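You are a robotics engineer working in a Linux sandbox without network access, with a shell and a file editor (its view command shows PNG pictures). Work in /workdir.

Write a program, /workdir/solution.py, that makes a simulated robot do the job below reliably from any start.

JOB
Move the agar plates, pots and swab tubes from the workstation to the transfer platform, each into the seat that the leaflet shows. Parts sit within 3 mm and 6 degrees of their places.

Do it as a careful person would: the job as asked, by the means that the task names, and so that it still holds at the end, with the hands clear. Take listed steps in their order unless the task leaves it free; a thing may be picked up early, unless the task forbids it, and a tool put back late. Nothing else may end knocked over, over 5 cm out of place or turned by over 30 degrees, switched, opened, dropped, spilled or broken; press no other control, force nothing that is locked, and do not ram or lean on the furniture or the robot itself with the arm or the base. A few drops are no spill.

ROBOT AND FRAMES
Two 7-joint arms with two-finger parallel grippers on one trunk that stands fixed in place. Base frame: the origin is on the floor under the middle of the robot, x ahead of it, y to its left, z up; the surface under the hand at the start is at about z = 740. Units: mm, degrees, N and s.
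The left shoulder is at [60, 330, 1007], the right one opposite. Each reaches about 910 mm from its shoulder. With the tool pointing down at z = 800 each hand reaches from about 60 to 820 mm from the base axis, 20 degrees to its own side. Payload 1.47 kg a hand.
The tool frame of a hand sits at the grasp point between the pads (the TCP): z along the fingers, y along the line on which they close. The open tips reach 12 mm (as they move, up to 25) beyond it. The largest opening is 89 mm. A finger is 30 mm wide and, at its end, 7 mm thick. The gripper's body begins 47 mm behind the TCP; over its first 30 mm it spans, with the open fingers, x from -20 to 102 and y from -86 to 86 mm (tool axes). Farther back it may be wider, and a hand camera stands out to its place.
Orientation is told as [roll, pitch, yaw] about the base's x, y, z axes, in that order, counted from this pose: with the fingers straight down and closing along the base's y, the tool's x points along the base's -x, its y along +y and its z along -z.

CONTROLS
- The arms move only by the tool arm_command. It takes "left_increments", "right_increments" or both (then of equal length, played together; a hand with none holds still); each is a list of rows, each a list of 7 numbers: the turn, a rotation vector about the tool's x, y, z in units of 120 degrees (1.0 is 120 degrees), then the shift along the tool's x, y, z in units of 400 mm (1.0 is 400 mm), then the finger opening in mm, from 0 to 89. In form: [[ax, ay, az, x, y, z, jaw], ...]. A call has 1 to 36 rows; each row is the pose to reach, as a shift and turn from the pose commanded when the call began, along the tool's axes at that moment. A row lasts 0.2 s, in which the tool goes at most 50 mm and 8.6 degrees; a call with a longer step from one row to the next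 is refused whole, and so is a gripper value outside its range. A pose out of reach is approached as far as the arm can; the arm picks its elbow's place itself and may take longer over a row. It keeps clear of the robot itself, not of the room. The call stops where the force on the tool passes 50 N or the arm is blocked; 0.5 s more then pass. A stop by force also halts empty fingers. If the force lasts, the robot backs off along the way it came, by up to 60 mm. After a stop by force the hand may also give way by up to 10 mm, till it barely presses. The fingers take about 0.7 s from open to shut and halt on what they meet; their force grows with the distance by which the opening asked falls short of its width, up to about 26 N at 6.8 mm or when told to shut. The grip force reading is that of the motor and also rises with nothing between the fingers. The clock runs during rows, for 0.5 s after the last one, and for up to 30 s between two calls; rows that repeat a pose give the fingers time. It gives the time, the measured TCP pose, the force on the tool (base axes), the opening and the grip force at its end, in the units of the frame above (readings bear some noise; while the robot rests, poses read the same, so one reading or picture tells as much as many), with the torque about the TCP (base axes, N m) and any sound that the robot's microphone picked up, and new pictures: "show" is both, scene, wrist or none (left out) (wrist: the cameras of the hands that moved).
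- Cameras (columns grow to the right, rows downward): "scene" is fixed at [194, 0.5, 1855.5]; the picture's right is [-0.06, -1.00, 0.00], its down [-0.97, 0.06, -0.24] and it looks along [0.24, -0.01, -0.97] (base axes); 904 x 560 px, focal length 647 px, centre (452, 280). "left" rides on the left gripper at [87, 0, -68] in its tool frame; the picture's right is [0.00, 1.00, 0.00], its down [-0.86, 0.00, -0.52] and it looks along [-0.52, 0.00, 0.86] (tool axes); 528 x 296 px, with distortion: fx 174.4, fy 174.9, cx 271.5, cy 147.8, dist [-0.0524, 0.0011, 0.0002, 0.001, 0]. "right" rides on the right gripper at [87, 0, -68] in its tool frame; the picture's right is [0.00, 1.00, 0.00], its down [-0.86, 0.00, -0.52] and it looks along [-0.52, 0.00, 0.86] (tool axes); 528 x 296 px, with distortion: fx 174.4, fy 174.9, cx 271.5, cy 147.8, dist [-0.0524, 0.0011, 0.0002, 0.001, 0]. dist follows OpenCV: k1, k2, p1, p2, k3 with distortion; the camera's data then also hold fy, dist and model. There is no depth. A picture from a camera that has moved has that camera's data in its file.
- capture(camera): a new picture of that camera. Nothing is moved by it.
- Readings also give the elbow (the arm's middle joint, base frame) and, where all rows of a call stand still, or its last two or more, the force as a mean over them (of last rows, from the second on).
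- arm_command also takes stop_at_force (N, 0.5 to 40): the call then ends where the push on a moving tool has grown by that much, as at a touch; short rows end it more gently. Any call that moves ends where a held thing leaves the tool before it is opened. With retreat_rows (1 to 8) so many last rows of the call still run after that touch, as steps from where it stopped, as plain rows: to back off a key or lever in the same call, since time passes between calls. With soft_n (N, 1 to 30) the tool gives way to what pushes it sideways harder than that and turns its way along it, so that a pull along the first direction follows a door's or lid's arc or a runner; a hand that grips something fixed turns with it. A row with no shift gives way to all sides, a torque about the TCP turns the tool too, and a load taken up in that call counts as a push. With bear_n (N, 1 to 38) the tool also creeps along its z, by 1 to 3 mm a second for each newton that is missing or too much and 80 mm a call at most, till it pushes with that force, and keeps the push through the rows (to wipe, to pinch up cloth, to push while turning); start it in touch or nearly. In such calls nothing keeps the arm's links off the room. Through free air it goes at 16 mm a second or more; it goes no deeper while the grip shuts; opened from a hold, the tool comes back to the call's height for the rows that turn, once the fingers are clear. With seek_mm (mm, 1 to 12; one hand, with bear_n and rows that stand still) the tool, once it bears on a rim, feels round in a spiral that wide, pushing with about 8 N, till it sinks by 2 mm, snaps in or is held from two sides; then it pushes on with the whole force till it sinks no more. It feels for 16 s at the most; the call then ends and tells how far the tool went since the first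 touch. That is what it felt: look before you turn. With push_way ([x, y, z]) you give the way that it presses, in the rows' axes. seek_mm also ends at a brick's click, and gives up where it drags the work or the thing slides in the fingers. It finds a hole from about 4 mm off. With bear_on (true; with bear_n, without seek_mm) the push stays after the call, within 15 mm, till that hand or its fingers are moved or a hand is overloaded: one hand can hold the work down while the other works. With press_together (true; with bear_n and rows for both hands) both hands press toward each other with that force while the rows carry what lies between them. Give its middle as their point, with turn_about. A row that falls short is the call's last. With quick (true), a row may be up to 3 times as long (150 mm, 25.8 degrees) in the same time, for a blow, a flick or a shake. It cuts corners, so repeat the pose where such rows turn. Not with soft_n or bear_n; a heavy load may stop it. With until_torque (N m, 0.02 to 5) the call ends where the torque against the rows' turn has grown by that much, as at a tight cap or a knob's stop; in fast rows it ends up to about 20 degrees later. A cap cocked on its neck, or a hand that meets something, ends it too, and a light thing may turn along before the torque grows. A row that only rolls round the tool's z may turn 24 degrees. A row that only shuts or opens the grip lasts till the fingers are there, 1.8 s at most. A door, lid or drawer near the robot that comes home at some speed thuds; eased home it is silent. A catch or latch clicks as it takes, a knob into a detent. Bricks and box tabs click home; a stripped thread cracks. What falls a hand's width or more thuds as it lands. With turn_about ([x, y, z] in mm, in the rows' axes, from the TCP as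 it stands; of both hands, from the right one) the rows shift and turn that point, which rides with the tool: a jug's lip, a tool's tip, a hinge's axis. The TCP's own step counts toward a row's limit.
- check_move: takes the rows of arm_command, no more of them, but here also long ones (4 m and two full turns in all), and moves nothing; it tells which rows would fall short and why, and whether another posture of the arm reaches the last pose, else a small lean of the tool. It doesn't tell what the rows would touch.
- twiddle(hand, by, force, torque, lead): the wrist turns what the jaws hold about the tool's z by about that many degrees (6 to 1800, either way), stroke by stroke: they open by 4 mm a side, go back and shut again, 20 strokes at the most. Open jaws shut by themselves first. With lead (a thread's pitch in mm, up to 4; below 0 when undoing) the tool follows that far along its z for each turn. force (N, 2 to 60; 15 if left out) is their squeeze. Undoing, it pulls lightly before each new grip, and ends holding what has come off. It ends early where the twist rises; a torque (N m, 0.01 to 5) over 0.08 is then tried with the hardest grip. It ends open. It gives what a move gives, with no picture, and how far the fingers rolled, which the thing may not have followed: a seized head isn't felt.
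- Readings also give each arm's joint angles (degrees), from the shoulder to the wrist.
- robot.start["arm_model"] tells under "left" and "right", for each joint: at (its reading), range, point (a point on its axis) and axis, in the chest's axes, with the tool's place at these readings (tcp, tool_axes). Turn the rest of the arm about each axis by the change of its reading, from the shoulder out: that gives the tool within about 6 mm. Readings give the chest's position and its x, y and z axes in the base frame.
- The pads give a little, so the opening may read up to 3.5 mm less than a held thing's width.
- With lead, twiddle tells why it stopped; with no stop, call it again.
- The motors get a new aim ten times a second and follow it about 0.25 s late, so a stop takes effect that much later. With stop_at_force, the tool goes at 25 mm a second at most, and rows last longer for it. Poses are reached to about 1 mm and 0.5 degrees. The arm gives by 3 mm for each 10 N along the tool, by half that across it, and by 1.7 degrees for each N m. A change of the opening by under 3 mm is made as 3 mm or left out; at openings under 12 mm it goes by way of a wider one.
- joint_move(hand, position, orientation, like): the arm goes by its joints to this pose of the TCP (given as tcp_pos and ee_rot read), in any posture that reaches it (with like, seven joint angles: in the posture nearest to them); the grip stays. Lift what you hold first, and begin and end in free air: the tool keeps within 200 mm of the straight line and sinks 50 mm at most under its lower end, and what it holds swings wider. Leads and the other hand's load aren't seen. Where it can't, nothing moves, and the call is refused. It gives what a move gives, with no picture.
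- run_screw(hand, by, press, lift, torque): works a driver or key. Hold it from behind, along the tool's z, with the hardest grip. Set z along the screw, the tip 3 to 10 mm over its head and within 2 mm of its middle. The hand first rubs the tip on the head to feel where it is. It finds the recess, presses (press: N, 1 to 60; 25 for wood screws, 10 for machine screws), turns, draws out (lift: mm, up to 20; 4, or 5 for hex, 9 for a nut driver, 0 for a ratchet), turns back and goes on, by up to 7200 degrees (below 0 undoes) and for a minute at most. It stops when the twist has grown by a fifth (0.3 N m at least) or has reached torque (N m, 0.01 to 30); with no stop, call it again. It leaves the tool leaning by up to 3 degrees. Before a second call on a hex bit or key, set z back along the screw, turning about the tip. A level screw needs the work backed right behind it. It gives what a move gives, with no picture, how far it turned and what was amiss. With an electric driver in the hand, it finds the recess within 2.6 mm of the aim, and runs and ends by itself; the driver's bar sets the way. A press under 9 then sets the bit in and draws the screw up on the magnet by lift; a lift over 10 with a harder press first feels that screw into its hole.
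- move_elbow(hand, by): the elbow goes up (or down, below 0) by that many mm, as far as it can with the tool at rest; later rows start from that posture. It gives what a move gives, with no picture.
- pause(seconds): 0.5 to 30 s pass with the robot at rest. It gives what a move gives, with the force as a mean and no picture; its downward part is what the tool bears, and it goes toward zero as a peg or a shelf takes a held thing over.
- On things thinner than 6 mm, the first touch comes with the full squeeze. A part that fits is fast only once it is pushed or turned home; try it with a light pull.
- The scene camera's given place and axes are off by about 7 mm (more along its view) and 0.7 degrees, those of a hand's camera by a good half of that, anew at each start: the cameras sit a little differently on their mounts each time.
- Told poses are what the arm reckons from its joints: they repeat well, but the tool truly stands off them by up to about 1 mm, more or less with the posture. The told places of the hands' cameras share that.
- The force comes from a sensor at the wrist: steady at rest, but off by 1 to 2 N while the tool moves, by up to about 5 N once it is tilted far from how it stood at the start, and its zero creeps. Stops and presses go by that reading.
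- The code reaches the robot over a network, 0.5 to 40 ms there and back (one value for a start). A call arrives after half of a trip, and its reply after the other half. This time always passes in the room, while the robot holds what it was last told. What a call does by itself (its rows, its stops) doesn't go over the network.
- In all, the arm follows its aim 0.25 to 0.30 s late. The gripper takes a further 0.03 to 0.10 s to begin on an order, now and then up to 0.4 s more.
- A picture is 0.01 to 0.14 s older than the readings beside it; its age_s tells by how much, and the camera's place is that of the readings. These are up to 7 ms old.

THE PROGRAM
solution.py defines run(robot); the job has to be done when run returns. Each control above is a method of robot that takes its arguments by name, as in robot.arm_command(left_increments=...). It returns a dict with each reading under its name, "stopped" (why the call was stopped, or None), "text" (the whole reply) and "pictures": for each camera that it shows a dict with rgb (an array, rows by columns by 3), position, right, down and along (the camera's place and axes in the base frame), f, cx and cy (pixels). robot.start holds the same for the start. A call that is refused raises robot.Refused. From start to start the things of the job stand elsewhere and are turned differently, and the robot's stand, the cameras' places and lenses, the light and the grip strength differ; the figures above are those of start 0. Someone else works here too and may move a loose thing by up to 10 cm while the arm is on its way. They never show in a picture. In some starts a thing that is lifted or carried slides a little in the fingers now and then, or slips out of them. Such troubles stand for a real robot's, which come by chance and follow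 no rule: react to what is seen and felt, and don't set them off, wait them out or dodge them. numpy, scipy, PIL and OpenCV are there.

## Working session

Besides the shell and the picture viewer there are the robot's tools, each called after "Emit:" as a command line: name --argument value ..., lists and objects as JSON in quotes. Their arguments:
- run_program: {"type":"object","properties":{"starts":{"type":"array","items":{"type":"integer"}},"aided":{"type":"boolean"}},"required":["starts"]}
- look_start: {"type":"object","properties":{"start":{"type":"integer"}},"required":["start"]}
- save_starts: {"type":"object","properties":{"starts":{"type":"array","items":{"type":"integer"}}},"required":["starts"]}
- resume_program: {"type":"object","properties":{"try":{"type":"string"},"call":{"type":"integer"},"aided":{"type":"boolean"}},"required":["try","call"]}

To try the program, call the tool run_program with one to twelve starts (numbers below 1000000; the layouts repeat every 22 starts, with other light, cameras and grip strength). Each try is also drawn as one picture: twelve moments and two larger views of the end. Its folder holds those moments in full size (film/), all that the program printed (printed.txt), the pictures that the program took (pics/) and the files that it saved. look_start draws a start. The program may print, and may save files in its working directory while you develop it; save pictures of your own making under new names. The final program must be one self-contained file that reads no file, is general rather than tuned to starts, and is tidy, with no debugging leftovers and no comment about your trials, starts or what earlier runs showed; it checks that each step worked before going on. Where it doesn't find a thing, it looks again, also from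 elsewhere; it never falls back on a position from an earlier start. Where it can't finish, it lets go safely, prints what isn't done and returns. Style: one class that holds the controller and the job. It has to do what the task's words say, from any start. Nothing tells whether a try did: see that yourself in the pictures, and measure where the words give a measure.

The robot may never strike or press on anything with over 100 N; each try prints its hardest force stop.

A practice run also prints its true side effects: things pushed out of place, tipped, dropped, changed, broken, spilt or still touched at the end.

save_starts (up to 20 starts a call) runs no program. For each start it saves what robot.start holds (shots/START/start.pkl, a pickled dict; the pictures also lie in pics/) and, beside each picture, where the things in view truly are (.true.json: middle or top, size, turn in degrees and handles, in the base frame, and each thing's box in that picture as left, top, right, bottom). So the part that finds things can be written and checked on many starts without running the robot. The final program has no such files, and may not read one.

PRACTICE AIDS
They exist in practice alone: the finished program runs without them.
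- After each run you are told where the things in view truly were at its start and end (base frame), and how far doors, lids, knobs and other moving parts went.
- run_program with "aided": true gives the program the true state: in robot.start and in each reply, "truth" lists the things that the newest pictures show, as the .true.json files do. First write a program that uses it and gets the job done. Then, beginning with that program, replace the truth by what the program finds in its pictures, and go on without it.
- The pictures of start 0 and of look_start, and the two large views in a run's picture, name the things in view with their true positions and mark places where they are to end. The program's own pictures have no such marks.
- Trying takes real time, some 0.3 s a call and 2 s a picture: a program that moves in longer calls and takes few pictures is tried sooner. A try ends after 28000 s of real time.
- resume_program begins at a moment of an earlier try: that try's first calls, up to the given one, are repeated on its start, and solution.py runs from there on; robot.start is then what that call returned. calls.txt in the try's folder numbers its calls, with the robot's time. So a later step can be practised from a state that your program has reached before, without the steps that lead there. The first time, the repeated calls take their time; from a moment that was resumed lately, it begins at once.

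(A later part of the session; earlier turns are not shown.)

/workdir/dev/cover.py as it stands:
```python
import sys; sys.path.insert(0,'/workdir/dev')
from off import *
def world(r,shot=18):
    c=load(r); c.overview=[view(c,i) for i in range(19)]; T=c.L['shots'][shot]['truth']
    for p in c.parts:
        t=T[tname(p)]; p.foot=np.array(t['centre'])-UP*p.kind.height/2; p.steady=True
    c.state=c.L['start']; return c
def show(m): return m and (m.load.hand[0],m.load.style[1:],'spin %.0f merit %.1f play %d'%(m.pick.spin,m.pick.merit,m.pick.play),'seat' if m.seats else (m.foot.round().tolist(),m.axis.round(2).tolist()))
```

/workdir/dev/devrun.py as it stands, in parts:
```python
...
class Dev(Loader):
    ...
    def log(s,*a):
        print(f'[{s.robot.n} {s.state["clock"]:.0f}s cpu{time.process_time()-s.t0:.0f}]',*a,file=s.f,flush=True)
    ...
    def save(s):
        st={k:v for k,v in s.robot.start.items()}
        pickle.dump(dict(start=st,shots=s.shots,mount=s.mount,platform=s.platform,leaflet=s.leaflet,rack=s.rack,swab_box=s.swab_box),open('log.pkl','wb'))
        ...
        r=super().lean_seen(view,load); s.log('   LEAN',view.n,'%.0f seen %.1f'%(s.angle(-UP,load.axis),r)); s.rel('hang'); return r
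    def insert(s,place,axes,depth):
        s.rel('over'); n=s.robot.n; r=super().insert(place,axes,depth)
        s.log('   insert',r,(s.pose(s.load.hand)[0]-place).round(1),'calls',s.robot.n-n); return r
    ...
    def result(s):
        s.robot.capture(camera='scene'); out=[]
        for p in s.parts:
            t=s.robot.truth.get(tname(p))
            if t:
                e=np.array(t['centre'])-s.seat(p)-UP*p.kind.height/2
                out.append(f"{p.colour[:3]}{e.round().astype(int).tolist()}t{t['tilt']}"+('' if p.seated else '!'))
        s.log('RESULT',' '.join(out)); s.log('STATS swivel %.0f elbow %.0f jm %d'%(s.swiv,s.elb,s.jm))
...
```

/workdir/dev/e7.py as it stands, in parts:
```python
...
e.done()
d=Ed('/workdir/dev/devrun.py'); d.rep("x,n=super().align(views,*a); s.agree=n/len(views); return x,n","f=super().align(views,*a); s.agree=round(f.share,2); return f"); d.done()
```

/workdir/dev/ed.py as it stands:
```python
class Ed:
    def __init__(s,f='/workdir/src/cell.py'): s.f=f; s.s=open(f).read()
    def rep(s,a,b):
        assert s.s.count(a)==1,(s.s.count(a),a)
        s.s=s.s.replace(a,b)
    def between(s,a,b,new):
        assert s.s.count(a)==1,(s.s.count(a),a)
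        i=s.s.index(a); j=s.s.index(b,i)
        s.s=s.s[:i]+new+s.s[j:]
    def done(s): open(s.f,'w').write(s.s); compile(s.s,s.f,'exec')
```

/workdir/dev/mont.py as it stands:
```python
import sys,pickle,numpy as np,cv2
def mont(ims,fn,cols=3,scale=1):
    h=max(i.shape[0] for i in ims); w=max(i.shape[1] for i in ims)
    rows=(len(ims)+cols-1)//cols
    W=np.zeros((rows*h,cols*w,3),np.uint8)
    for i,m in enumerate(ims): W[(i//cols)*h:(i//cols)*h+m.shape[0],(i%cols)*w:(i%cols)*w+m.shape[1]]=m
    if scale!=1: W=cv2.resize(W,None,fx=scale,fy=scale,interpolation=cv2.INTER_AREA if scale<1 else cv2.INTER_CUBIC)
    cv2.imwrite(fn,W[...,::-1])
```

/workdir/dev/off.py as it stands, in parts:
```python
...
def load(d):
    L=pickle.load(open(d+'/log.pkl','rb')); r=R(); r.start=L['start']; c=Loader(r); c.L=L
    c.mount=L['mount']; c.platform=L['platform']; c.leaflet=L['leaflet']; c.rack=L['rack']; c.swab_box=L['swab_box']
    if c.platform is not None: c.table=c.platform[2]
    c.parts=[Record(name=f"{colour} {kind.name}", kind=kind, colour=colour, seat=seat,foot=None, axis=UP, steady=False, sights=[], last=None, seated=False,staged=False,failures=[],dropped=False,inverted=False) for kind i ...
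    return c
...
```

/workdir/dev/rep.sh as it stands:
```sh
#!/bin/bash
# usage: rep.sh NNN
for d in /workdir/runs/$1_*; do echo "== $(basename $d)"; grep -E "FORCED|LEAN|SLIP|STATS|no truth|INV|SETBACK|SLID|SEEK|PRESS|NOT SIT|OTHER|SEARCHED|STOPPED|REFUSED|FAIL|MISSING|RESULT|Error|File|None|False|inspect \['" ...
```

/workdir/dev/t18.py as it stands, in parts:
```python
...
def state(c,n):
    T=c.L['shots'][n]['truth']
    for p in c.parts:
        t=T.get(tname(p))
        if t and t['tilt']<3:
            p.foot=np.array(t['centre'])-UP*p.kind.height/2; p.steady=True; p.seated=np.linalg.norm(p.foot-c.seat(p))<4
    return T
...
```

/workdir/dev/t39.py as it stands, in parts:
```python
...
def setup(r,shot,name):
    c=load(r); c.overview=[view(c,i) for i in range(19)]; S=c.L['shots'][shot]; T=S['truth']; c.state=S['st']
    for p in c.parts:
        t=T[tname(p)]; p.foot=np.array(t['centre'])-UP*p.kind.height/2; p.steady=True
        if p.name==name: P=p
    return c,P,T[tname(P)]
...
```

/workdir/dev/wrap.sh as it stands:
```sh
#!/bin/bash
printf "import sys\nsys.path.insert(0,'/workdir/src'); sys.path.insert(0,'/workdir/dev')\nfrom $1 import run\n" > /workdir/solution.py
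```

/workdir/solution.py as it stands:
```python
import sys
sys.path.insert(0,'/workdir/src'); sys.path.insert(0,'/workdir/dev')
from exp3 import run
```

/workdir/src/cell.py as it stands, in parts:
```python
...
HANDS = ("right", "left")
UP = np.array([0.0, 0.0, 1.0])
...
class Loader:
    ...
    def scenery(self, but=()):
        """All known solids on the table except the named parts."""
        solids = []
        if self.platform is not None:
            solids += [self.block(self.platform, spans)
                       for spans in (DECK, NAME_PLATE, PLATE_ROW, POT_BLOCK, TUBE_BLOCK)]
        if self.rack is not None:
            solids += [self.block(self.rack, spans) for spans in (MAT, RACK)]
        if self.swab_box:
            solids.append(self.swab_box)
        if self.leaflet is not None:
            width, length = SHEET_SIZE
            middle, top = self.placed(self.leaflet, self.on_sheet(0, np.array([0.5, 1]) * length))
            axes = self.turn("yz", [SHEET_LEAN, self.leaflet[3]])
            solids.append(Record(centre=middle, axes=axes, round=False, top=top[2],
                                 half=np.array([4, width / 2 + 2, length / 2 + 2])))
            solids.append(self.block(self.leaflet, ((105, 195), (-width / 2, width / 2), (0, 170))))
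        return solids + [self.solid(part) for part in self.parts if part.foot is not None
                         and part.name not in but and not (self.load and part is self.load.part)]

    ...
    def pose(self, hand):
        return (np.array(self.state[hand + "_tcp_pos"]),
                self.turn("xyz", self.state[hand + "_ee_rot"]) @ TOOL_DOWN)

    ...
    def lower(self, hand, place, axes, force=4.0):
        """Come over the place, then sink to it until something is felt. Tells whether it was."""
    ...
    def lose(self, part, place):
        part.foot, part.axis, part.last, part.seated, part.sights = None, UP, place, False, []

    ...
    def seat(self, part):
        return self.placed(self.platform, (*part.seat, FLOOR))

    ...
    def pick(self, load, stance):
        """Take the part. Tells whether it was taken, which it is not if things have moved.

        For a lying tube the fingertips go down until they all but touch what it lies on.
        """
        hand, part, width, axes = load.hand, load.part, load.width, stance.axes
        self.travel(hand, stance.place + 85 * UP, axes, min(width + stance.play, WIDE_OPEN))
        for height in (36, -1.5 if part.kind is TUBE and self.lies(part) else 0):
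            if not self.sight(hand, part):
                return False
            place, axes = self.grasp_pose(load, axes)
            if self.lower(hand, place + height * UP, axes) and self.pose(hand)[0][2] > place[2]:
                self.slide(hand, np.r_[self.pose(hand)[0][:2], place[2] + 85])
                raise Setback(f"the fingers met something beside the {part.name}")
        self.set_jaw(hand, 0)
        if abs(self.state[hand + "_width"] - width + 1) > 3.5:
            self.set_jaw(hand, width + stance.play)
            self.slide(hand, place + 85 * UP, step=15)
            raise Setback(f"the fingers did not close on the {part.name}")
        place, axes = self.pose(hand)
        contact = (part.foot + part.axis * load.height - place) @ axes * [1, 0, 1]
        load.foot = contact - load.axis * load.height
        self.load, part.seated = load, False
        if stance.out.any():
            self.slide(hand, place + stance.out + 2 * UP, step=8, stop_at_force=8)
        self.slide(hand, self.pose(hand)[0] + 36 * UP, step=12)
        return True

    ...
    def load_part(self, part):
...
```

```bash
cd /workdir/dev; sed -i 's/half=np.array(\[4, width \/ 2 + 2, length \/ 2 + 2\])/half=np.array([2.5, width \/ 2 + 2, length \/ 2 + 2])/' ../src/cell.py; python t46.py | sed -n 14,16p; cat > res3.py <<'EOF'
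from devrun import *
import t39,json
CFG=json.load(open('/workdir/dev/res.json'))
def run(robot):
    c,p,t=t39.setup('/workdir/runs/'+CFG['run'],CFG['shot'],CFG['part'])
    now=robot.start; robot.start=c.L['start']
    d=Dev(robot)
    for k in('mount','platform','leaflet','rack','swab_box','table','parts','overview'): setattr(d,k,getattr(c,k))
    d.state=now; d.p0=np.zeros(3); d.t1=0
    for h in HANDS: d.jaw[h]=now[h+'_width']
    for q in d.parts: q.seated=bool(np.linalg.norm(q.foot-d.seat(q))<5)
    d.lose(p,np.array(t['centre'])); p.dropped=True
    try: d.load_part(p); d.result()
    except Exception: d.log(traceback.format_exc())
    d.save()
EOF
echo '{"run":"037_start134","shot":33,"part":"red agar plate"}' > res.json; ./wrap.sh res3; sed -n 186,196p ../runs/037_start134/calls.txt
```

```text
red agar plate: err [ 1.7  0.6 -1.8] tilt 55/55 ASKEW [33, 32, 34] False
None
None
186 275.2 s arm_command
187 276.4 s arm_command
188 276.4 s capture
189 277.9 s arm_command
190 279.3 s arm_command
191 280.7 s arm_command
192 281.8 s joint_move
193 282.9 s arm_command
194 283.0 s capture
195 285.1 s arm_command
196 286.8 s arm_command
```

Emit:
resume_program --try "037_start134" --call 195 --aided true

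```text
start 134: the program ran to its end; ended at 476 s after 145 calls; force stops 0; side effects: none; picture: runs/038_start134/film.png
truly, at the start (base frame, mm): brown agar plate middle [565.0, 96.0, 754.0], turned -26.0 degrees; red agar plate middle [821.0, 243.0, 748.0], turned -118.0 degrees; yellow agar plate middle [566.0, 254.0, 754.0], turned 31.0 degrees; purple agar plate middle [687.0, 273.0, 754.0], turned -95.0 degrees; green-capped pot middle [440.0, 280.0, 759.0], turned 96.0 degrees; orange-capped pot middle [412.0, 89.0, 775.0], turned -18.0 degrees; blue-capped pot middle [564.0, 395.0, 775.0], turned -145.0 degrees; pink-capped swab tube middle [729.0, 105.0, 788.0], turned -90.0 degrees; black-capped swab tube middle [729.0, 195.0, 788.0], turned -90.0 degrees; green-capped swab tube middle [729.0, 150.0, 788.0], turned -90.0 degrees
truly, at the end (base frame, mm): brown agar plate middle [565.0, 96.0, 754.0], turned -26.0 degrees; red agar plate middle [787.0, 99.0, 766.0], turned -112.0 degrees; yellow agar plate middle [557.0, -174.0, 800.0], turned 3.0 degrees; purple agar plate middle [558.0, -252.0, 800.0], turned -175.0 degrees; green-capped pot middle [440.0, 280.0, 759.0], turned 96.0 degrees; orange-capped pot middle [412.0, 89.0, 775.0], turned -18.0 degrees; blue-capped pot middle [564.0, 395.0, 775.0], turned -145.0 degrees; pink-capped swab tube middle [730.0, 105.0, 788.0], turned -84.0 degrees; black-capped swab tube middle [729.0, 195.0, 788.0], turned -90.0 degrees; green-capped swab tube middle [730.0, 150.0, 788.0], turned -87.0 degrees; leaflet middle [875.0, -39.0, 873.0], turned -94.0 degrees; box of swabs middle [919.0, 480.0, 780.0], turned -88.0 degrees
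```

```bash
cd /workdir; grep -v straighten runs/038*/dev.txt | cut -c1-220
```

```text
[30 323s cpu2]   SEARCHED 4 red agar plate: err [ 1.2 -0.1 -1.7] tilt 56/55 ASKEW n5 [787.0, 99.0, 766.0]
[30 323s cpu3] PLAN red agar plate [795.  99. 760.] (('left', 45, (12, 57)), 'spin 358 merit 2.0 play 18', array([380., -60., 740.]))
[34 329s cpu3]   sight 5 red agar plate: err [ 1.3  0.1 -1.5] tilt 56/55 ASKEW n5
[36 333s cpu4]   sight 6 red agar plate: err [ 1.3  0.  -1.3] tilt 56/55 ASKEW n5
[38 337s cpu4] SETBACK the fingers met something beside the red agar plate
[71 378s cpu7]   SEARCHED 11 red agar plate: err [ 1.3  0.  -1.8] tilt 56/55 ASKEW n5 [787.0, 99.0, 766.0]
[71 378s cpu8] PLAN red agar plate [795.  99. 760.] (('left', 45, (12, 57)), 'spin 358 merit -2.0 play 18', array([380., -60., 740.]))
[75 385s cpu8]   sight 12 red agar plate: err [ 1.4  0.1 -1.6] tilt 56/55 ASKEW n5
[77 389s cpu9]   sight 13 red agar plate: err [ 1.5  0.1 -1.4] tilt 56/55 ASKEW n5
[79 393s cpu9] SETBACK the fingers met something beside the red agar plate
[112 434s cpu11]   SEARCHED 18 red agar plate: err [ 1.2 -0.  -1.8] tilt 56/55 ASKEW n5 [787.0, 99.0, 766.0]
[112 434s cpu11] PLAN red agar plate [795.  99. 760.] None
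[112 434s cpu11] PLAN pink swab tube [730. 105. 746.] None
[112 434s cpu11] PLAN green swab tube [730. 150. 746.] None
[112 434s cpu11] PLAN black swab tube [729. 195. 746.] None
[112 434s cpu11] SETBACK no way to take the red agar plate was found
[144 475s cpu13]   SEARCHED 23 red agar plate: err [ 1.1 -0.2 -2. ] tilt 56/55 ASKEW n5 [787.0, 99.0, 766.0]
[144 475s cpu13] PLAN red agar plate [795.  99. 760.] None
[144 475s cpu13] PLAN pink swab tube [730. 105. 746.] None
[144 475s cpu13] PLAN green swab tube [730. 150. 746.] None
[144 475s cpu13] PLAN black swab tube [729. 195. 746.] None
[144 475s cpu13] SETBACK no way to take the red agar plate was found
[145 475s cpu13] RESULT pur[0, -1, 0]t0 yel[0, -1, 0]t0 red[231, 194, -34]t55! bro[9, 113, -46]t0! blu[-80, 528, -52]t0! ora[-231, 159, -52]t0! gre[-203, 287, -68]t86! gre[85, 418, -46]t0! bla[84, 423, -46]t0! pin[86, 29
[145 475s cpu13] STATS swivel 18 elbow -189 jm 18
```

```bash
cd /workdir/dev; python - <<'EOF'
from ed import Ed
e=Ed('/workdir/dev/devrun.py')
e.rep("    def insert(s,place","""    def lower(s,hand,place,axes,force=4.0):
        r=super().lower(hand,place,axes,force)
        if r and not s.load: s.log('   TOUCH',(s.pose(hand)[0]-place).round(1),s.state[hand+'_wrist_force'])
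        return r
    def insert(s,place""")
e.done()
e=Ed()
e.rep("""            if self.lower(hand, place + height * UP, axes) and self.pose(hand)[0][2] > place[2]:
""","""            highest = place[2] + (0 if part.steady else 6)
            if self.lower(hand, place + height * UP, axes) and self.pose(hand)[0][2] > highest:
""")
e.done()
EOF
sed -i 's/FORCED|LEAN/FORCED|TOUCH|LEAN/' rep.sh
```

```text
(no output)
```

Emit:
resume_program --try "037_start134" --call 195 --aided true

```text
start 134: the program ran to its end; ended at 470 s after 146 calls; force stops 0; side effects: none; picture: runs/039_start134/film.png
truly, at the start (base frame, mm): brown agar plate middle [565.0, 96.0, 754.0], turned -26.0 degrees; red agar plate middle [821.0, 243.0, 748.0], turned -118.0 degrees; yellow agar plate middle [566.0, 254.0, 754.0], turned 31.0 degrees; purple agar plate middle [687.0, 273.0, 754.0], turned -95.0 degrees; green-capped pot middle [440.0, 280.0, 759.0], turned 96.0 degrees; orange-capped pot middle [412.0, 89.0, 775.0], turned -18.0 degrees; blue-capped pot middle [564.0, 395.0, 775.0], turned -145.0 degrees; pink-capped swab tube middle [729.0, 105.0, 788.0], turned -90.0 degrees; black-capped swab tube middle [729.0, 195.0, 788.0], turned -90.0 degrees; green-capped swab tube middle [729.0, 150.0, 788.0], turned -90.0 degrees
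truly, at the end (base frame, mm): brown agar plate middle [565.0, 96.0, 754.0], turned -26.0 degrees; red agar plate middle [787.0, 99.0, 766.0], turned -112.0 degrees; yellow agar plate middle [557.0, -174.0, 800.0], turned 3.0 degrees; purple agar plate middle [558.0, -252.0, 800.0], turned -175.0 degrees; green-capped pot middle [440.0, 280.0, 759.0], turned 96.0 degrees; orange-capped pot middle [412.0, 89.0, 775.0], turned -18.0 degrees; blue-capped pot middle [564.0, 395.0, 775.0], turned -145.0 degrees; pink-capped swab tube middle [730.0, 105.0, 788.0], turned -84.0 degrees; black-capped swab tube middle [729.0, 195.0, 788.0], turned -90.0 degrees; green-capped swab tube middle [730.0, 150.0, 788.0], turned -87.0 degrees; leaflet middle [875.0, -39.0, 873.0], turned -94.0 degrees; box of swabs middle [919.0, 480.0, 780.0], turned -88.0 degrees
```

```bash
cd /workdir; grep -v straighten runs/039*/dev.txt | cut -c1-220
```

```text
[30 319s cpu1]   SEARCHED 4 red agar plate: err [ 1.   0.2 -2.9] tilt 56/55 ASKEW n5 [787.0, 99.0, 766.0]
[30 319s cpu2] PLAN red agar plate [795.  99. 759.] (('left', 45, (12, 57)), 'spin 358 merit 1.7 play 18', array([380., -60., 740.]))
[35 325s cpu2]   sight 5 red agar plate: err [ 1.1  0.4 -2.5] tilt 56/55 ASKEW n5
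[37 329s cpu3]   sight 6 red agar plate: err [ 1.2  0.3 -1.9] tilt 56/55 ASKEW n5
[38 332s cpu3]    TOUCH [-0.2  0.1  6.7] [-0.2, -0.2, 1.4]
[39 333s cpu3] SETBACK the fingers met something beside the red agar plate
[72 374s cpu5]   SEARCHED 11 red agar plate: err [ 1.2 -0.2 -1.8] tilt 56/55 ASKEW n5 [787.0, 99.0, 766.0]
[72 374s cpu5] PLAN red agar plate [795.  99. 760.] (('left', 45, (12, 57)), 'spin 358 merit -2.3 play 18', array([380., -60., 740.]))
[76 380s cpu6]   sight 12 red agar plate: err [ 1.3 -0.1 -1.5] tilt 56/55 ASKEW n5
[78 383s cpu6]   sight 13 red agar plate: err [ 1.4 -0.1 -1.5] tilt 56/55 ASKEW n5
[79 386s cpu6]    TOUCH [-0.   0.2  6.2] [-0.2, -0.3, 0.9]
[80 387s cpu6] SETBACK the fingers met something beside the red agar plate
[113 429s cpu8]   SEARCHED 18 red agar plate: err [ 1.2 -0.  -1.8] tilt 56/55 ASKEW n5 [787.0, 99.0, 766.0]
[113 429s cpu9] PLAN red agar plate [795.  99. 760.] None
[113 429s cpu9] PLAN pink swab tube [730. 105. 746.] None
[113 429s cpu9] PLAN green swab tube [730. 150. 746.] None
[113 429s cpu9] PLAN black swab tube [729. 195. 746.] None
[113 429s cpu9] SETBACK no way to take the red agar plate was found
[145 469s cpu10]   SEARCHED 23 red agar plate: err [ 1.1 -0.1 -2.3] tilt 56/55 ASKEW n5 [787.0, 99.0, 766.0]
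[145 469s cpu10] PLAN red agar plate [795.  99. 759.] None
[145 469s cpu10] PLAN pink swab tube [730. 105. 746.] None
[145 469s cpu10] PLAN green swab tube [730. 150. 746.] None
[145 469s cpu10] PLAN black swab tube [729. 195. 746.] None
[145 469s cpu10] SETBACK no way to take the red agar plate was found
[146 469s cpu10] RESULT pur[0, -1, 0]t0 yel[0, -1, 0]t0 red[231, 194, -34]t55! bro[9, 113, -46]t0! blu[-80, 528, -52]t0! ora[-231, 159, -52]t0! gre[-203, 287, -68]t86! gre[85, 418, -46]t0! bla[84, 423, -46]t0! pin[86, 29
[146 469s cpu10] STATS swivel 18 elbow -188 jm 18
```

```bash
cd /workdir/dev; sed -i 's/highest = place\[2\] + (0 if part.steady else 6)/highest = place[2] + (0 if part.steady else 9)/' ../src/cell.py; grep -n "def pick" -A14 ../src/cell.py
```

```text
1709:    def pick(self, load, stance):
1710-        """Take the part. Tells whether it was taken, which it is not if things have moved.
1711-
1712-        For a lying tube the fingertips go down until they all but touch what it lies on.
1713-        """
1714-        hand, part, width, axes = load.hand, load.part, load.width, stance.axes
1715-        self.travel(hand, stance.place + 85 * UP, axes, min(width + stance.play, WIDE_OPEN))
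1716-        for height in (36, -1.5 if part.kind is TUBE and self.lies(part) else 0):
1717-            if not self.sight(hand, part):
1718-                return False
1719-            place, axes = self.grasp_pose(load, axes)
1720-            highest = place[2] + (0 if part.steady else 9)
1721-            if self.lower(hand, place + height * UP, axes) and self.pose(hand)[0][2] > highest:
1722-                self.slide(hand, np.r_[self.pose(hand)[0][:2], place[2] + 85])
1723-                raise Setback(f"the fingers met something beside the {part.name}")
```

Emit:
resume_program --try "037_start134" --call 195 --aided true

```text
start 134: the program ran to its end; ended at 386 s after 78 calls; force stops 0; side effects: none; picture: runs/040_start134/film.png
truly, at the start (base frame, mm): brown agar plate middle [565.0, 96.0, 754.0], turned -26.0 degrees; red agar plate middle [821.0, 243.0, 748.0], turned -118.0 degrees; yellow agar plate middle [566.0, 254.0, 754.0], turned 31.0 degrees; purple agar plate middle [687.0, 273.0, 754.0], turned -95.0 degrees; green-capped pot middle [440.0, 280.0, 759.0], turned 96.0 degrees; orange-capped pot middle [412.0, 89.0, 775.0], turned -18.0 degrees; blue-capped pot middle [564.0, 395.0, 775.0], turned -145.0 degrees; pink-capped swab tube middle [729.0, 105.0, 788.0], turned -90.0 degrees; black-capped swab tube middle [729.0, 195.0, 788.0], turned -90.0 degrees; green-capped swab tube middle [729.0, 150.0, 788.0], turned -90.0 degrees
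truly, at the end (base frame, mm): brown agar plate middle [565.0, 96.0, 754.0], turned -26.0 degrees; red agar plate middle [557.0, -95.0, 800.0], turned -115.0 degrees; yellow agar plate middle [557.0, -174.0, 800.0], turned 3.0 degrees; purple agar plate middle [558.0, -252.0, 800.0], turned -175.0 degrees; green-capped pot middle [440.0, 280.0, 759.0], turned 96.0 degrees; orange-capped pot middle [412.0, 89.0, 775.0], turned -18.0 degrees; blue-capped pot middle [564.0, 395.0, 775.0], turned -145.0 degrees; pink-capped swab tube middle [730.0, 105.0, 788.0], turned -84.0 degrees; black-capped swab tube middle [729.0, 195.0, 788.0], turned -90.0 degrees; green-capped swab tube middle [730.0, 150.0, 788.0], turned -87.0 degrees; leaflet middle [875.0, -39.0, 873.0], turned -94.0 degrees
```

```bash
cd /workdir; grep -v straighten runs/040*/dev.txt | cut -c1-220
```

```text
[30 321s cpu1]   SEARCHED 4 red agar plate: err [ 1.2  0.  -1.9] tilt 57/55 ASKEW n5 [787.0, 99.0, 766.0]
[30 321s cpu2] PLAN red agar plate [795.  99. 760.] (('left', 45, (12, 57)), 'spin 358 merit 1.8 play 18', array([380., -60., 740.]))
[34 327s cpu2]   sight 5 red agar plate: err [ 1.2  0.1 -1.6] tilt 56/55 ASKEW n5
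[36 330s cpu3]   sight 6 red agar plate: err [ 1.3  0.1 -1.5] tilt 56/55 ASKEW n5
[37 333s cpu3]    TOUCH [ 0.6 -0.2  6.2] [0.0, -0.2, 0.8]
[47 345s cpu3]    over rel(tool) [ 1.3  0.2 -1.7] tilt 1 
[48 347s cpu3]    insert True [-0.3  1.3 -1.6] calls 1
[51 350s cpu4] PLAN red agar plate [379. -57. 740.] (('right', 0, (12, 57)), 'spin 110 merit 11.0 play 18', 'seat')
[66 370s cpu4]   sight 8 red agar plate: err [-0.4  0.2 -0.2] tilt 0/0 steady n0
[68 373s cpu4]   sight 9 red agar plate: err [-0.7  0.7 -0.2] tilt 0/0 steady n0
[73 381s cpu4]    over rel(tool) [ 1.7 -0.  -0.7] tilt 1 
[74 383s cpu4]    insert True [0.1 0.4 0. ] calls 1
[78 386s cpu4] RESULT pur[0, -1, 0]t0 yel[0, -1, 0]t0 red[1, 0, 0]t0 bro[9, 113, -46]t0! blu[-80, 528, -52]t0! ora[-231, 159, -52]t0! gre[-203, 287, -68]t86! gre[85, 418, -46]t0! bla[84, 423, -46]t0! pin[86, 293, -46]t0!
[78 386s cpu4] STATS swivel 25 elbow -211 jm 8
```

View /workdir/runs/037_start137/film.png

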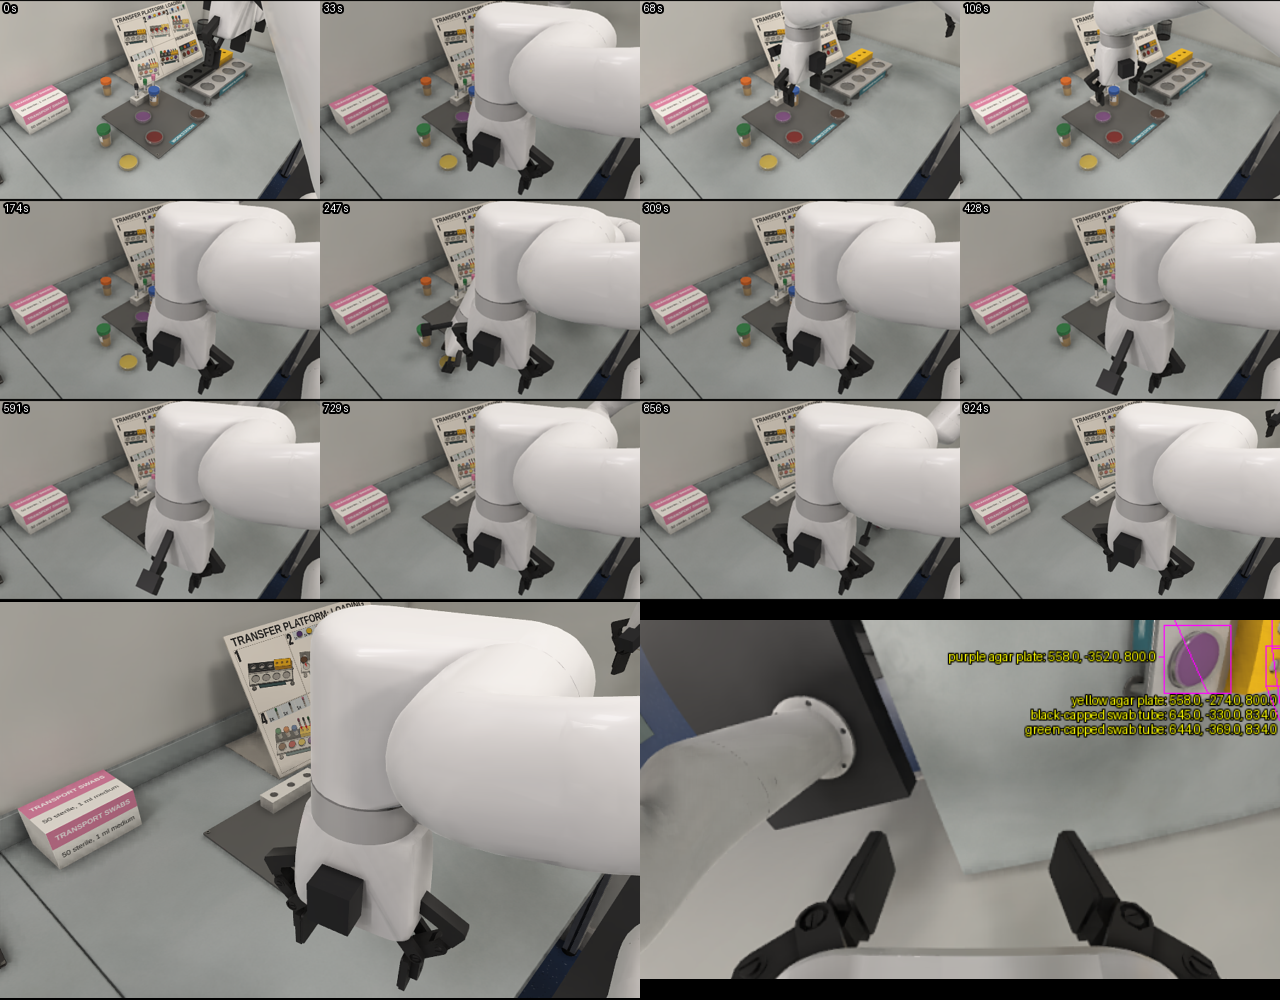

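```bash
cd /workdir; awk 'length>100{print FILENAME": "FNR": "length}' src/cell.py; grep -n "#" src/cell.py | grep -v -- "-----"; ls runs/037_start137; tail -5 runs/037_start137/dev.txt | cut -c1-200
```

```text
21:# The platform. Its frame lies on the table under the middle of the plate row, x toward its back.
31:# The parts, measured from their feet, in the order of the leaflet's steps. The mark is the coloured
32:# cylinder (radius, from, to) and the filling is another with its colour. Grips are (height, width)
33:# with the usual one first, the sprawl is how far from under its mark a leaning part may touch, the
34:# slope is that of a lying one, and the seats run from left to right.
51:# Colours as shares of the table's brightness, with the range of their saturation.
60:# How far a hue may stray: little, unless nothing else on the bench is near it.
62:# A plate's frosted underside is less saturated than this.
66:# The leaflet leans back from its lower edge and bears the platform's plan to scale.
75:# The workstation, in the frame of its tube rack.
81:# Where parts are looked for, and where one may be set down on its way.
85:# The angles between the tool and the axis of a part that stands, of one that lies and is to stand,
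86:# and of one that is only to be laid elsewhere.
91:# How far the lean of a held tube can be misread while its cap hides its foot.
94:# Where (x) a tube is carried past the platform's front, and how high its foot is there at the most.
97:# The gap that is left under a load on its way.
100:# A plate that lies upside down is turned by this angle and let go with its foot this high.
103:# How far the upper arm may roll before the elbow is brought back on top, and the room (mm) that is
104:# left for the elbow to stray sideways.
calls.txt
dev.txt
film
film.png
log.pkl
pics
printed.txt
solution.py
[653 896s cpu75]    insert True [0.3 0.4 0.1] calls 1
[667 910s cpu75]    straighten right [ -5.   5.  12. 127.  21.  24. -39.] [  6.   5.   1. 126.  23.  24. -41.] t 1.0 [ 0. -1.  0.] 
[676 921s cpu76] inspect []
[678 924s cpu76] RESULT pur[1, 0, 0]t0 yel[1, 0, 0]t0 red[1, 0, 0]t0 bro[0, 0, 0]t0 blu[1, 0, 0]t0 ora[1, 0, 0]t0 gre[1, -1, 0]t0 gre[0, 1, 0]t0 bla[1, 0, 0]t0 pin[0, 0, 0]t0
[678 924s cpu76] STATS swivel 36 elbow -209 jm 67
```

```bash
cd /workdir; cp src/cell.py solution.py; cp src/cell.py dev/cell_v8.py
```

```text
(no output)
```

Emit:
run_program --starts '[220,221,222,223,224,225,226,227,228,229,230,231]'

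```text
start 220: the program ran to its end; ended at 520 s after 332 calls; force stops 0; side effects: none; picture: runs/041_start220/film.png
truly, at the start (base frame, mm): brown agar plate middle [366.0, 58.0, 748.0], turned 52.0 degrees; red agar plate middle [636.0, 176.0, 754.0], turned -70.0 degrees; yellow agar plate middle [576.0, 70.0, 754.0], turned 123.0 degrees; purple agar plate middle [626.0, 305.0, 748.0], turned -77.0 degrees; green-capped pot middle [440.0, 297.0, 775.0], turned 116.0 degrees; orange-capped pot middle [394.0, 168.0, 775.0], turned 165.0 degrees; blue-capped pot middle [711.0, 260.0, 775.0], turned 170.0 degrees; pink-capped swab tube middle [729.0, 5.0, 788.0], turned -90.0 degrees; black-capped swab tube middle [729.0, 95.0, 788.0], turned -90.0 degrees; green-capped swab tube middle [729.0, 50.0, 788.0], turned -90.0 degrees
truly, at the end (base frame, mm): brown agar plate middle [556.0, -117.0, 800.0], turned 22.0 degrees; red agar plate middle [557.0, -196.0, 800.0], turned -80.0 degrees; yellow agar plate middle [558.0, -273.0, 800.0], turned 94.0 degrees; purple agar plate middle [558.0, -351.0, 800.0], turned -168.0 degrees; green-capped pot middle [644.0, -108.0, 827.0], turned 76.0 degrees; orange-capped pot middle [644.0, -172.0, 827.0], turned 124.0 degrees; blue-capped pot middle [644.0, -234.0, 827.0], turned 101.0 degrees; pink-capped swab tube middle [644.0, -290.0, 834.0], turned -119.0 degrees; black-capped swab tube middle [644.0, -329.0, 834.0], turned -120.0 degrees; green-capped swab tube middle [644.0, -369.0, 834.0], turned -120.0 degrees
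Done: all parts are in their seats.

start 221: the program ran to its end; ended at 615 s after 378 calls; force stops 0; side effects: none; picture: runs/041_start221/film.png
truly, at the start (base frame, mm): brown agar plate middle [620.0, 232.0, 754.0], turned 111.0 degrees; red agar plate middle [548.0, -39.0, 753.0], turned -133.0 degrees; yellow agar plate middle [782.0, 204.0, 752.0], turned -84.0 degrees; purple agar plate middle [612.0, 101.0, 754.0], turned 167.0 degrees; green-capped pot middle [716.0, -187.0, 775.0], turned -29.0 degrees; orange-capped pot middle [755.0, 312.0, 775.0], turned 71.0 degrees; blue-capped pot middle [524.0, 59.0, 781.0], turned -104.0 degrees; pink-capped swab tube middle [729.0, 5.0, 788.0], turned -90.0 degrees; black-capped swab tube middle [729.0, 95.0, 788.0], turned -90.0 degrees; green-capped swab tube middle [729.0, 50.0, 788.0], turned -90.0 degrees
truly, at the end (base frame, mm): brown agar plate middle [557.0, -117.0, 800.0], turned 100.0 degrees; red agar plate middle [557.0, -195.0, 800.0], turned -132.0 degrees; yellow agar plate middle [557.0, -275.0, 800.0], turned -122.0 degrees; purple agar plate middle [558.0, -351.0, 800.0], turned 127.0 degrees; green-capped pot middle [644.0, -109.0, 827.0], turned -59.0 degrees; orange-capped pot middle [643.0, -171.0, 827.0], turned 0.0 degrees; blue-capped pot middle [644.0, -234.0, 827.0], turned -134.0 degrees; pink-capped swab tube middle [645.0, -290.0, 834.0], turned -121.0 degrees; black-capped swab tube middle [644.0, -329.0, 834.0], turned -120.0 degrees; green-capped swab tube middle [645.0, -370.0, 834.0], turned -120.0 degrees
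Done: all parts are in their seats.

start 222: the program ran to its end; ended at 685 s after 462 calls; force stops 0; side effects: none; picture: runs/041_start222/film.png
truly, at the start (base frame, mm): brown agar plate middle [565.0, 96.0, 754.0], turned -26.0 degrees; red agar plate middle [821.0, 243.0, 748.0], turned -118.0 degrees; yellow agar plate middle [566.0, 254.0, 754.0], turned 31.0 degrees; purple agar plate middle [687.0, 273.0, 754.0], turned -95.0 degrees; green-capped pot middle [440.0, 280.0, 759.0], turned 96.0 degrees; orange-capped pot middle [412.0, 89.0, 775.0], turned -18.0 degrees; blue-capped pot middle [564.0, 395.0, 775.0], turned -145.0 degrees; pink-capped swab tube middle [729.0, 105.0, 788.0], turned -90.0 degrees; black-capped swab tube middle [729.0, 195.0, 788.0], turned -90.0 degrees; green-capped swab tube middle [729.0, 150.0, 788.0], turned -90.0 degrees
truly, at the end (base frame, mm): brown agar plate middle [557.0, -18.0, 800.0], turned -35.0 degrees; purple agar plate middle [557.0, -251.0, 800.0], turned 177.0 degrees; green-capped pot middle [644.0, -8.0, 827.0], turned 125.0 degrees; orange-capped pot middle [644.0, -73.0, 827.0], turned -48.0 degrees; blue-capped pot middle [643.0, -135.0, 827.0], turned 134.0 degrees; pink-capped swab tube middle [644.0, -190.0, 834.0], turned -110.0 degrees; black-capped swab tube middle [645.0, -230.0, 834.0], turned -140.0 degrees; green-capped swab tube middle [645.0, -270.0, 834.0], turned -130.0 degrees
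Done: all parts are in their seats.

start 223: the program ran to its end; ended at 570 s after 361 calls; force stops 0; side effects: none; picture: runs/041_start223/film.png
truly, at the start (base frame, mm): brown agar plate middle [686.0, -11.0, 754.0], turned -174.0 degrees; red agar plate middle [750.0, 116.0, 754.0], turned 87.0 degrees; yellow agar plate middle [568.0, 197.0, 753.0], turned 12.0 degrees; purple agar plate middle [592.0, 27.0, 754.0], turned 2.0 degrees; green-capped pot middle [653.0, 102.0, 781.0], turned 7.0 degrees; orange-capped pot middle [712.0, 288.0, 775.0], turned -178.0 degrees; blue-capped pot middle [656.0, -101.0, 775.0], turned 168.0 degrees; pink-capped swab tube middle [779.0, -45.0, 788.0], turned -90.0 degrees; black-capped swab tube middle [779.0, 45.0, 788.0], turned -90.0 degrees; green-capped swab tube middle [779.0, 0.0, 788.0], turned -90.0 degrees
truly, at the end (base frame, mm): brown agar plate middle [608.0, -167.0, 800.0], turned 176.0 degrees; red agar plate middle [607.0, -247.0, 800.0], turned 27.0 degrees; yellow agar plate middle [608.0, -323.0, 800.0], turned -78.0 degrees; purple agar plate middle [608.0, -401.0, 800.0], turned -48.0 degrees; green-capped pot middle [694.0, -158.0, 827.0], turned 17.0 degrees; orange-capped pot middle [694.0, -221.0, 827.0], turned 112.0 degrees; blue-capped pot middle [694.0, -286.0, 827.0], turned 149.0 degrees; pink-capped swab tube middle [694.0, -339.0, 834.0], turned -109.0 degrees; black-capped swab tube middle [694.0, -380.0, 834.0], turned -120.0 degrees; green-capped swab tube middle [695.0, -420.0, 834.0], turned -119.0 degrees
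Done: all parts are in their seats.

start 224: the program ran to its end; ended at 748 s after 515 calls; force stops 0; side effects: none; picture: runs/041_start224/film.png
truly, at the start (base frame, mm): brown agar plate middle [551.0, 331.0, 748.0], turned -13.0 degrees; red agar plate middle [846.0, 123.0, 748.0], turned 0.0 degrees; yellow agar plate middle [460.0, 255.0, 751.0], turned 64.0 degrees; purple agar plate middle [588.0, 153.0, 754.0], turned -32.0 degrees; green-capped pot middle [651.0, -45.0, 779.0], turned -14.0 degrees; orange-capped pot middle [534.0, -11.0, 781.0], turned 112.0 degrees; blue-capped pot middle [780.0, 301.0, 775.0], turned -59.0 degrees; pink-capped swab tube middle [729.0, 5.0, 788.0], turned -90.0 degrees; black-capped swab tube middle [729.0, 95.0, 788.0], turned -90.0 degrees; green-capped swab tube middle [729.0, 50.0, 788.0], turned -90.0 degrees
truly, at the end (base frame, mm): brown agar plate middle [556.0, -118.0, 800.0], turned -65.0 degrees; red agar plate middle [557.0, -195.0, 800.0], turned -33.0 degrees; yellow agar plate middle [556.0, -274.0, 800.0], turned 8.0 degrees; purple agar plate middle [557.0, -352.0, 800.0], turned -78.0 degrees; green-capped pot middle [644.0, -109.0, 827.0], turned -4.0 degrees; orange-capped pot middle [644.0, -171.0, 827.0], turned 92.0 degrees; blue-capped pot middle [644.0, -234.0, 827.0], turned -139.0 degrees; pink-capped swab tube middle [644.0, -289.0, 834.0], turned -110.0 degrees; black-capped swab tube middle [645.0, -329.0, 834.0], turned -65.0 degrees; green-capped swab tube middle [645.0, -369.0, 834.0], turned -120.0 degrees
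Setback: the black swab tube slipped out of the fingers.
Done: all parts are in their seats.

start 225: the program ran to its end; ended at 585 s after 365 calls; force stops 0; side effects: none; picture: runs/041_start225/film.png
truly, at the start (base frame, mm): brown agar plate middle [511.0, 2.0, 754.0], turned -61.0 degrees; red agar plate middle [543.0, 192.0, 754.0], turned 170.0 degrees; yellow agar plate middle [532.0, 314.0, 748.0], turned 64.0 degrees; purple agar plate middle [644.0, 146.0, 754.0], turned -25.0 degrees; green-capped pot middle [648.0, 308.0, 775.0], turned 133.0 degrees; orange-capped pot middle [864.0, 134.0, 775.0], turned 18.0 degrees; blue-capped pot middle [675.0, 57.0, 781.0], turned 174.0 degrees; pink-capped swab tube middle [729.0, 5.0, 788.0], turned -90.0 degrees; black-capped swab tube middle [729.0, 95.0, 788.0], turned -90.0 degrees; green-capped swab tube middle [729.0, 50.0, 788.0], turned -90.0 degrees
truly, at the end (base frame, mm): brown agar plate middle [556.0, -119.0, 800.0], turned -71.0 degrees; red agar plate middle [558.0, -195.0, 800.0], turned 140.0 degrees; yellow agar plate middle [558.0, -274.0, 800.0], turned -7.0 degrees; purple agar plate middle [558.0, -351.0, 800.0], turned -75.0 degrees; green-capped pot middle [644.0, -108.0, 827.0], turned 23.0 degrees; orange-capped pot middle [645.0, -172.0, 827.0], turned 28.0 degrees; blue-capped pot middle [645.0, -235.0, 827.0], turned 154.0 degrees; pink-capped swab tube middle [644.0, -289.0, 834.0], turned -110.0 degrees; black-capped swab tube middle [644.0, -329.0, 834.0], turned -120.0 degrees; green-capped swab tube middle [644.0, -370.0, 834.0], turned -121.0 degrees
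Done: all parts are in their seats.

start 226: the program ran to its end; ended at 536 s after 355 calls; force stops 0; side effects: none; picture: runs/041_start226/film.png
truly, at the start (base frame, mm): brown agar plate middle [684.0, -24.0, 754.0], turned -174.0 degrees; red agar plate middle [410.0, 12.0, 748.0], turned 86.0 degrees; yellow agar plate middle [603.0, 116.0, 748.0], turned 62.0 degrees; purple agar plate middle [750.0, 103.0, 748.0], turned 171.0 degrees; green-capped pot middle [923.0, -182.0, 775.0], turned -100.0 degrees; orange-capped pot middle [876.0, -85.0, 775.0], turned -24.0 degrees; blue-capped pot middle [641.0, -118.0, 781.0], turned 50.0 degrees; pink-capped swab tube middle [729.0, -195.0, 788.0], turned -90.0 degrees; black-capped swab tube middle [729.0, -105.0, 788.0], turned -90.0 degrees; green-capped swab tube middle [729.0, -150.0, 788.0], turned -90.0 degrees
truly, at the end (base frame, mm): brown agar plate middle [557.0, -317.0, 800.0], turned 157.0 degrees; red agar plate middle [557.0, -395.0, 800.0], turned 36.0 degrees; yellow agar plate middle [557.0, -473.0, 800.0], turned -8.0 degrees; purple agar plate middle [558.0, -551.0, 800.0], turned 101.0 degrees; green-capped pot middle [644.0, -308.0, 827.0], turned -40.0 degrees; orange-capped pot middle [644.0, -371.0, 827.0], turned 35.0 degrees; blue-capped pot middle [645.0, -434.0, 827.0], turned 21.0 degrees; pink-capped swab tube middle [645.0, -489.0, 834.0], turned -110.0 degrees; black-capped swab tube middle [644.0, -530.0, 834.0], turned -120.0 degrees; green-capped swab tube middle [645.0, -570.0, 834.0], turned -130.0 degrees
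Done: all parts are in their seats.

start 227: the program ran to its end; ended at 619 s after 439 calls; force stops 0; side effects: none; picture: runs/041_start227/film.png
truly, at the start (base frame, mm): brown agar plate middle [618.0, 65.0, 754.0], turned -94.0 degrees; red agar plate middle [883.0, 203.0, 748.0], turned 146.0 degrees; yellow agar plate middle [583.0, 162.0, 754.0], turned -61.0 degrees; purple agar plate middle [333.0, 232.0, 748.0], turned -51.0 degrees; green-capped pot middle [500.0, 347.0, 775.0], turned -144.0 degrees; orange-capped pot middle [647.0, 248.0, 781.0], turned 171.0 degrees; blue-capped pot middle [669.0, 149.0, 781.0], turned -21.0 degrees; pink-capped swab tube middle [729.0, 55.0, 788.0], turned -90.0 degrees; black-capped swab tube middle [729.0, 145.0, 788.0], turned -90.0 degrees; green-capped swab tube middle [729.0, 100.0, 788.0], turned -90.0 degrees
truly, at the end (base frame, mm): brown agar plate middle [557.0, -67.0, 800.0], turned -104.0 degrees; red agar plate middle [557.0, -145.0, 800.0], turned 15.0 degrees; yellow agar plate middle [558.0, -224.0, 800.0], turned -71.0 degrees; purple agar plate middle [558.0, -301.0, 800.0], turned -131.0 degrees; green-capped pot middle [644.0, -58.0, 827.0], turned -156.0 degrees; orange-capped pot middle [644.0, -122.0, 827.0], turned 62.0 degrees; blue-capped pot middle [644.0, -184.0, 827.0], turned -52.0 degrees; pink-capped swab tube middle [644.0, -239.0, 834.0], turned -110.0 degrees; black-capped swab tube middle [645.0, -280.0, 834.0], turned -150.0 degrees; green-capped swab tube middle [644.0, -319.0, 834.0], turned -110.0 degrees
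Setback: the purple agar plate slipped out of the fingers.
Done: all parts are in their seats.

start 228: the program ran to its end; ended at 630 s after 417 calls; force stops 0; side effects: none; picture: runs/041_start228/film.png
truly, at the start (base frame, mm): brown agar plate middle [615.0, 427.0, 748.0], turned 125.0 degrees; red agar plate middle [536.0, 121.0, 754.0], turned 78.0 degrees; yellow agar plate middle [389.0, 174.0, 748.0], turned 104.0 degrees; purple agar plate middle [533.0, 262.0, 754.0], turned -119.0 degrees; green-capped pot middle [823.0, 92.0, 775.0], turned -120.0 degrees; orange-capped pot middle [647.0, 186.0, 781.0], turned 38.0 degrees; blue-capped pot middle [748.0, 327.0, 781.0], turned -147.0 degrees; pink-capped swab tube middle [729.0, 105.0, 788.0], turned -90.0 degrees; black-capped swab tube middle [729.0, 195.0, 788.0], turned -90.0 degrees; green-capped swab tube middle [729.0, 150.0, 788.0], turned -90.0 degrees
truly, at the end (base frame, mm): brown agar plate middle [557.0, -17.0, 800.0], turned 63.0 degrees; red agar plate middle [558.0, -95.0, 800.0], turned 58.0 degrees; yellow agar plate middle [556.0, -175.0, 800.0], turned 65.0 degrees; purple agar plate middle [557.0, -252.0, 800.0], turned -159.0 degrees; green-capped pot middle [644.0, -8.0, 827.0], turned 158.0 degrees; orange-capped pot middle [645.0, -73.0, 827.0], turned 48.0 degrees; blue-capped pot middle [644.0, -134.0, 827.0], turned 133.0 degrees; pink-capped swab tube middle [644.0, -189.0, 834.0], turned -110.0 degrees; black-capped swab tube middle [644.0, -229.0, 834.0], turned -136.0 degrees; green-capped swab tube middle [645.0, -270.0, 834.0], turned -124.0 degrees
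Done: all parts are in their seats.

start 229: the program ran to its end; ended at 661 s after 415 calls; force stops 0; side effects: none; picture: runs/041_start229/film.png
truly, at the start (base frame, mm): brown agar plate middle [650.0, 153.0, 754.0], turned 101.0 degrees; red agar plate middle [727.0, 274.0, 754.0], turned 145.0 degrees; yellow agar plate middle [471.0, 282.0, 753.0], turned -65.0 degrees; purple agar plate middle [856.0, 128.0, 748.0], turned -1.0 degrees; green-capped pot middle [556.0, 192.0, 781.0], turned 74.0 degrees; orange-capped pot middle [707.0, -29.0, 775.0], turned 41.0 degrees; blue-capped pot middle [818.0, 203.0, 775.0], turned 84.0 degrees; pink-capped swab tube middle [729.0, 55.0, 788.0], turned -90.0 degrees; black-capped swab tube middle [729.0, 145.0, 788.0], turned -90.0 degrees; green-capped swab tube middle [729.0, 100.0, 788.0], turned -90.0 degrees
truly, at the end (base frame, mm): brown agar plate middle [558.0, -68.0, 800.0], turned 101.0 degrees; red agar plate middle [558.0, -145.0, 800.0], turned 96.0 degrees; yellow agar plate middle [557.0, -223.0, 800.0], turned -91.0 degrees; purple agar plate middle [558.0, -302.0, 800.0], turned -121.0 degrees; green-capped pot middle [644.0, -58.0, 827.0], turned 75.0 degrees; orange-capped pot middle [644.0, -121.0, 827.0], turned 71.0 degrees; blue-capped pot middle [644.0, -184.0, 827.0], turned 14.0 degrees; pink-capped swab tube middle [644.0, -240.0, 834.0], turned -109.0 degrees; black-capped swab tube middle [644.0, -280.0, 834.0], turned -32.0 degrees; green-capped swab tube middle [645.0, -320.0, 834.0], turned -110.0 degrees
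Done: all parts are in their seats.

start 230: the program ran to its end; ended at 555 s after 363 calls; force stops 0; side effects: none; picture: runs/041_start230/film.png
truly, at the start (base frame, mm): brown agar plate middle [413.0, -154.0, 748.0], turned 113.0 degrees; red agar plate middle [649.0, 335.0, 748.0], turned 41.0 degrees; yellow agar plate middle [514.0, 253.0, 751.0], turned -63.0 degrees; purple agar plate middle [464.0, -36.0, 748.0], turned 0.0 degrees; green-capped pot middle [606.0, 157.0, 781.0], turned 130.0 degrees; orange-capped pot middle [751.0, -161.0, 775.0], turned 78.0 degrees; blue-capped pot middle [671.0, 36.0, 781.0], turned -137.0 degrees; pink-capped swab tube middle [779.0, 5.0, 788.0], turned -90.0 degrees; black-capped swab tube middle [779.0, 95.0, 788.0], turned -90.0 degrees; green-capped swab tube middle [779.0, 50.0, 788.0], turned -90.0 degrees
truly, at the end (base frame, mm): brown agar plate middle [606.0, -117.0, 800.0], turned 113.0 degrees; red agar plate middle [606.0, -196.0, 800.0], turned -28.0 degrees; yellow agar plate middle [607.0, -273.0, 800.0], turned -141.0 degrees; purple agar plate middle [607.0, -351.0, 800.0], turned -40.0 degrees; green-capped pot middle [693.0, -108.0, 827.0], turned 146.0 degrees; orange-capped pot middle [694.0, -173.0, 827.0], turned 127.0 degrees; blue-capped pot middle [694.0, -234.0, 827.0], turned -157.0 degrees; pink-capped swab tube middle [694.0, -289.0, 834.0], turned -120.0 degrees; black-capped swab tube middle [695.0, -330.0, 834.0], turned -140.0 degrees; green-capped swab tube middle [694.0, -369.0, 834.0], turned -113.0 degrees
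Done: all parts are in their seats.

start 231: the program ran to its end; ended at 633 s after 397 calls; force stops 0; side effects: none; picture: runs/041_start231/film.png
truly, at the start (base frame, mm): brown agar plate middle [527.0, 31.0, 754.0], turned -45.0 degrees; red agar plate middle [676.0, 54.0, 754.0], turned 15.0 degrees; yellow agar plate middle [504.0, 129.0, 751.0], turned 12.0 degrees; purple agar plate middle [671.0, 287.0, 748.0], turned -10.0 degrees; green-capped pot middle [484.0, -175.0, 775.0], turned -135.0 degrees; orange-capped pot middle [763.0, 249.0, 775.0], turned -93.0 degrees; blue-capped pot middle [523.0, 275.0, 775.0], turned 53.0 degrees; pink-capped swab tube middle [779.0, -45.0, 788.0], turned -90.0 degrees; black-capped swab tube middle [779.0, 45.0, 788.0], turned -90.0 degrees; green-capped swab tube middle [779.0, 0.0, 788.0], turned -90.0 degrees
truly, at the end (base frame, mm): brown agar plate middle [607.0, -167.0, 800.0], turned -77.0 degrees; red agar plate middle [607.0, -245.0, 800.0], turned -15.0 degrees; yellow agar plate middle [607.0, -323.0, 800.0], turned -42.0 degrees; purple agar plate middle [606.0, -402.0, 800.0], turned -106.0 degrees; green-capped pot middle [694.0, -158.0, 827.0], turned -135.0 degrees; orange-capped pot middle [695.0, -222.0, 827.0], turned -155.0 degrees; blue-capped pot middle [694.0, -284.0, 827.0], turned 5.0 degrees; pink-capped swab tube middle [694.0, -340.0, 834.0], turned -109.0 degrees; black-capped swab tube middle [694.0, -379.0, 834.0], turned -120.0 degrees; green-capped swab tube middle [695.0, -420.0, 834.0], turned -119.0 degrees
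Setback: the orange pot slipped out of the fingers.
Done: all parts are in their seats.
```

```bash
cd /workdir; cat > dev/ends.py <<'EOF'
import sys,glob,cv2,numpy as np
from mont import mont
ims=[]
for d in sorted(glob.glob('/workdir/runs/%s_*'%sys.argv[1])):
    f=sorted(glob.glob(d+'/pics/*.png'),key=lambda f:int(f.split('/')[-1].split('_')[0]))[-1]
    i=cv2.imread(f)[...,::-1].copy(); cv2.putText(i,d.split('start')[-1],(4,20),0,.7,(255,0,0),2); ims.append(i)
mont(ims,'/workdir/v/a.png',3)
EOF
cd dev; python ends.py 041
```

```text
(no output)
```

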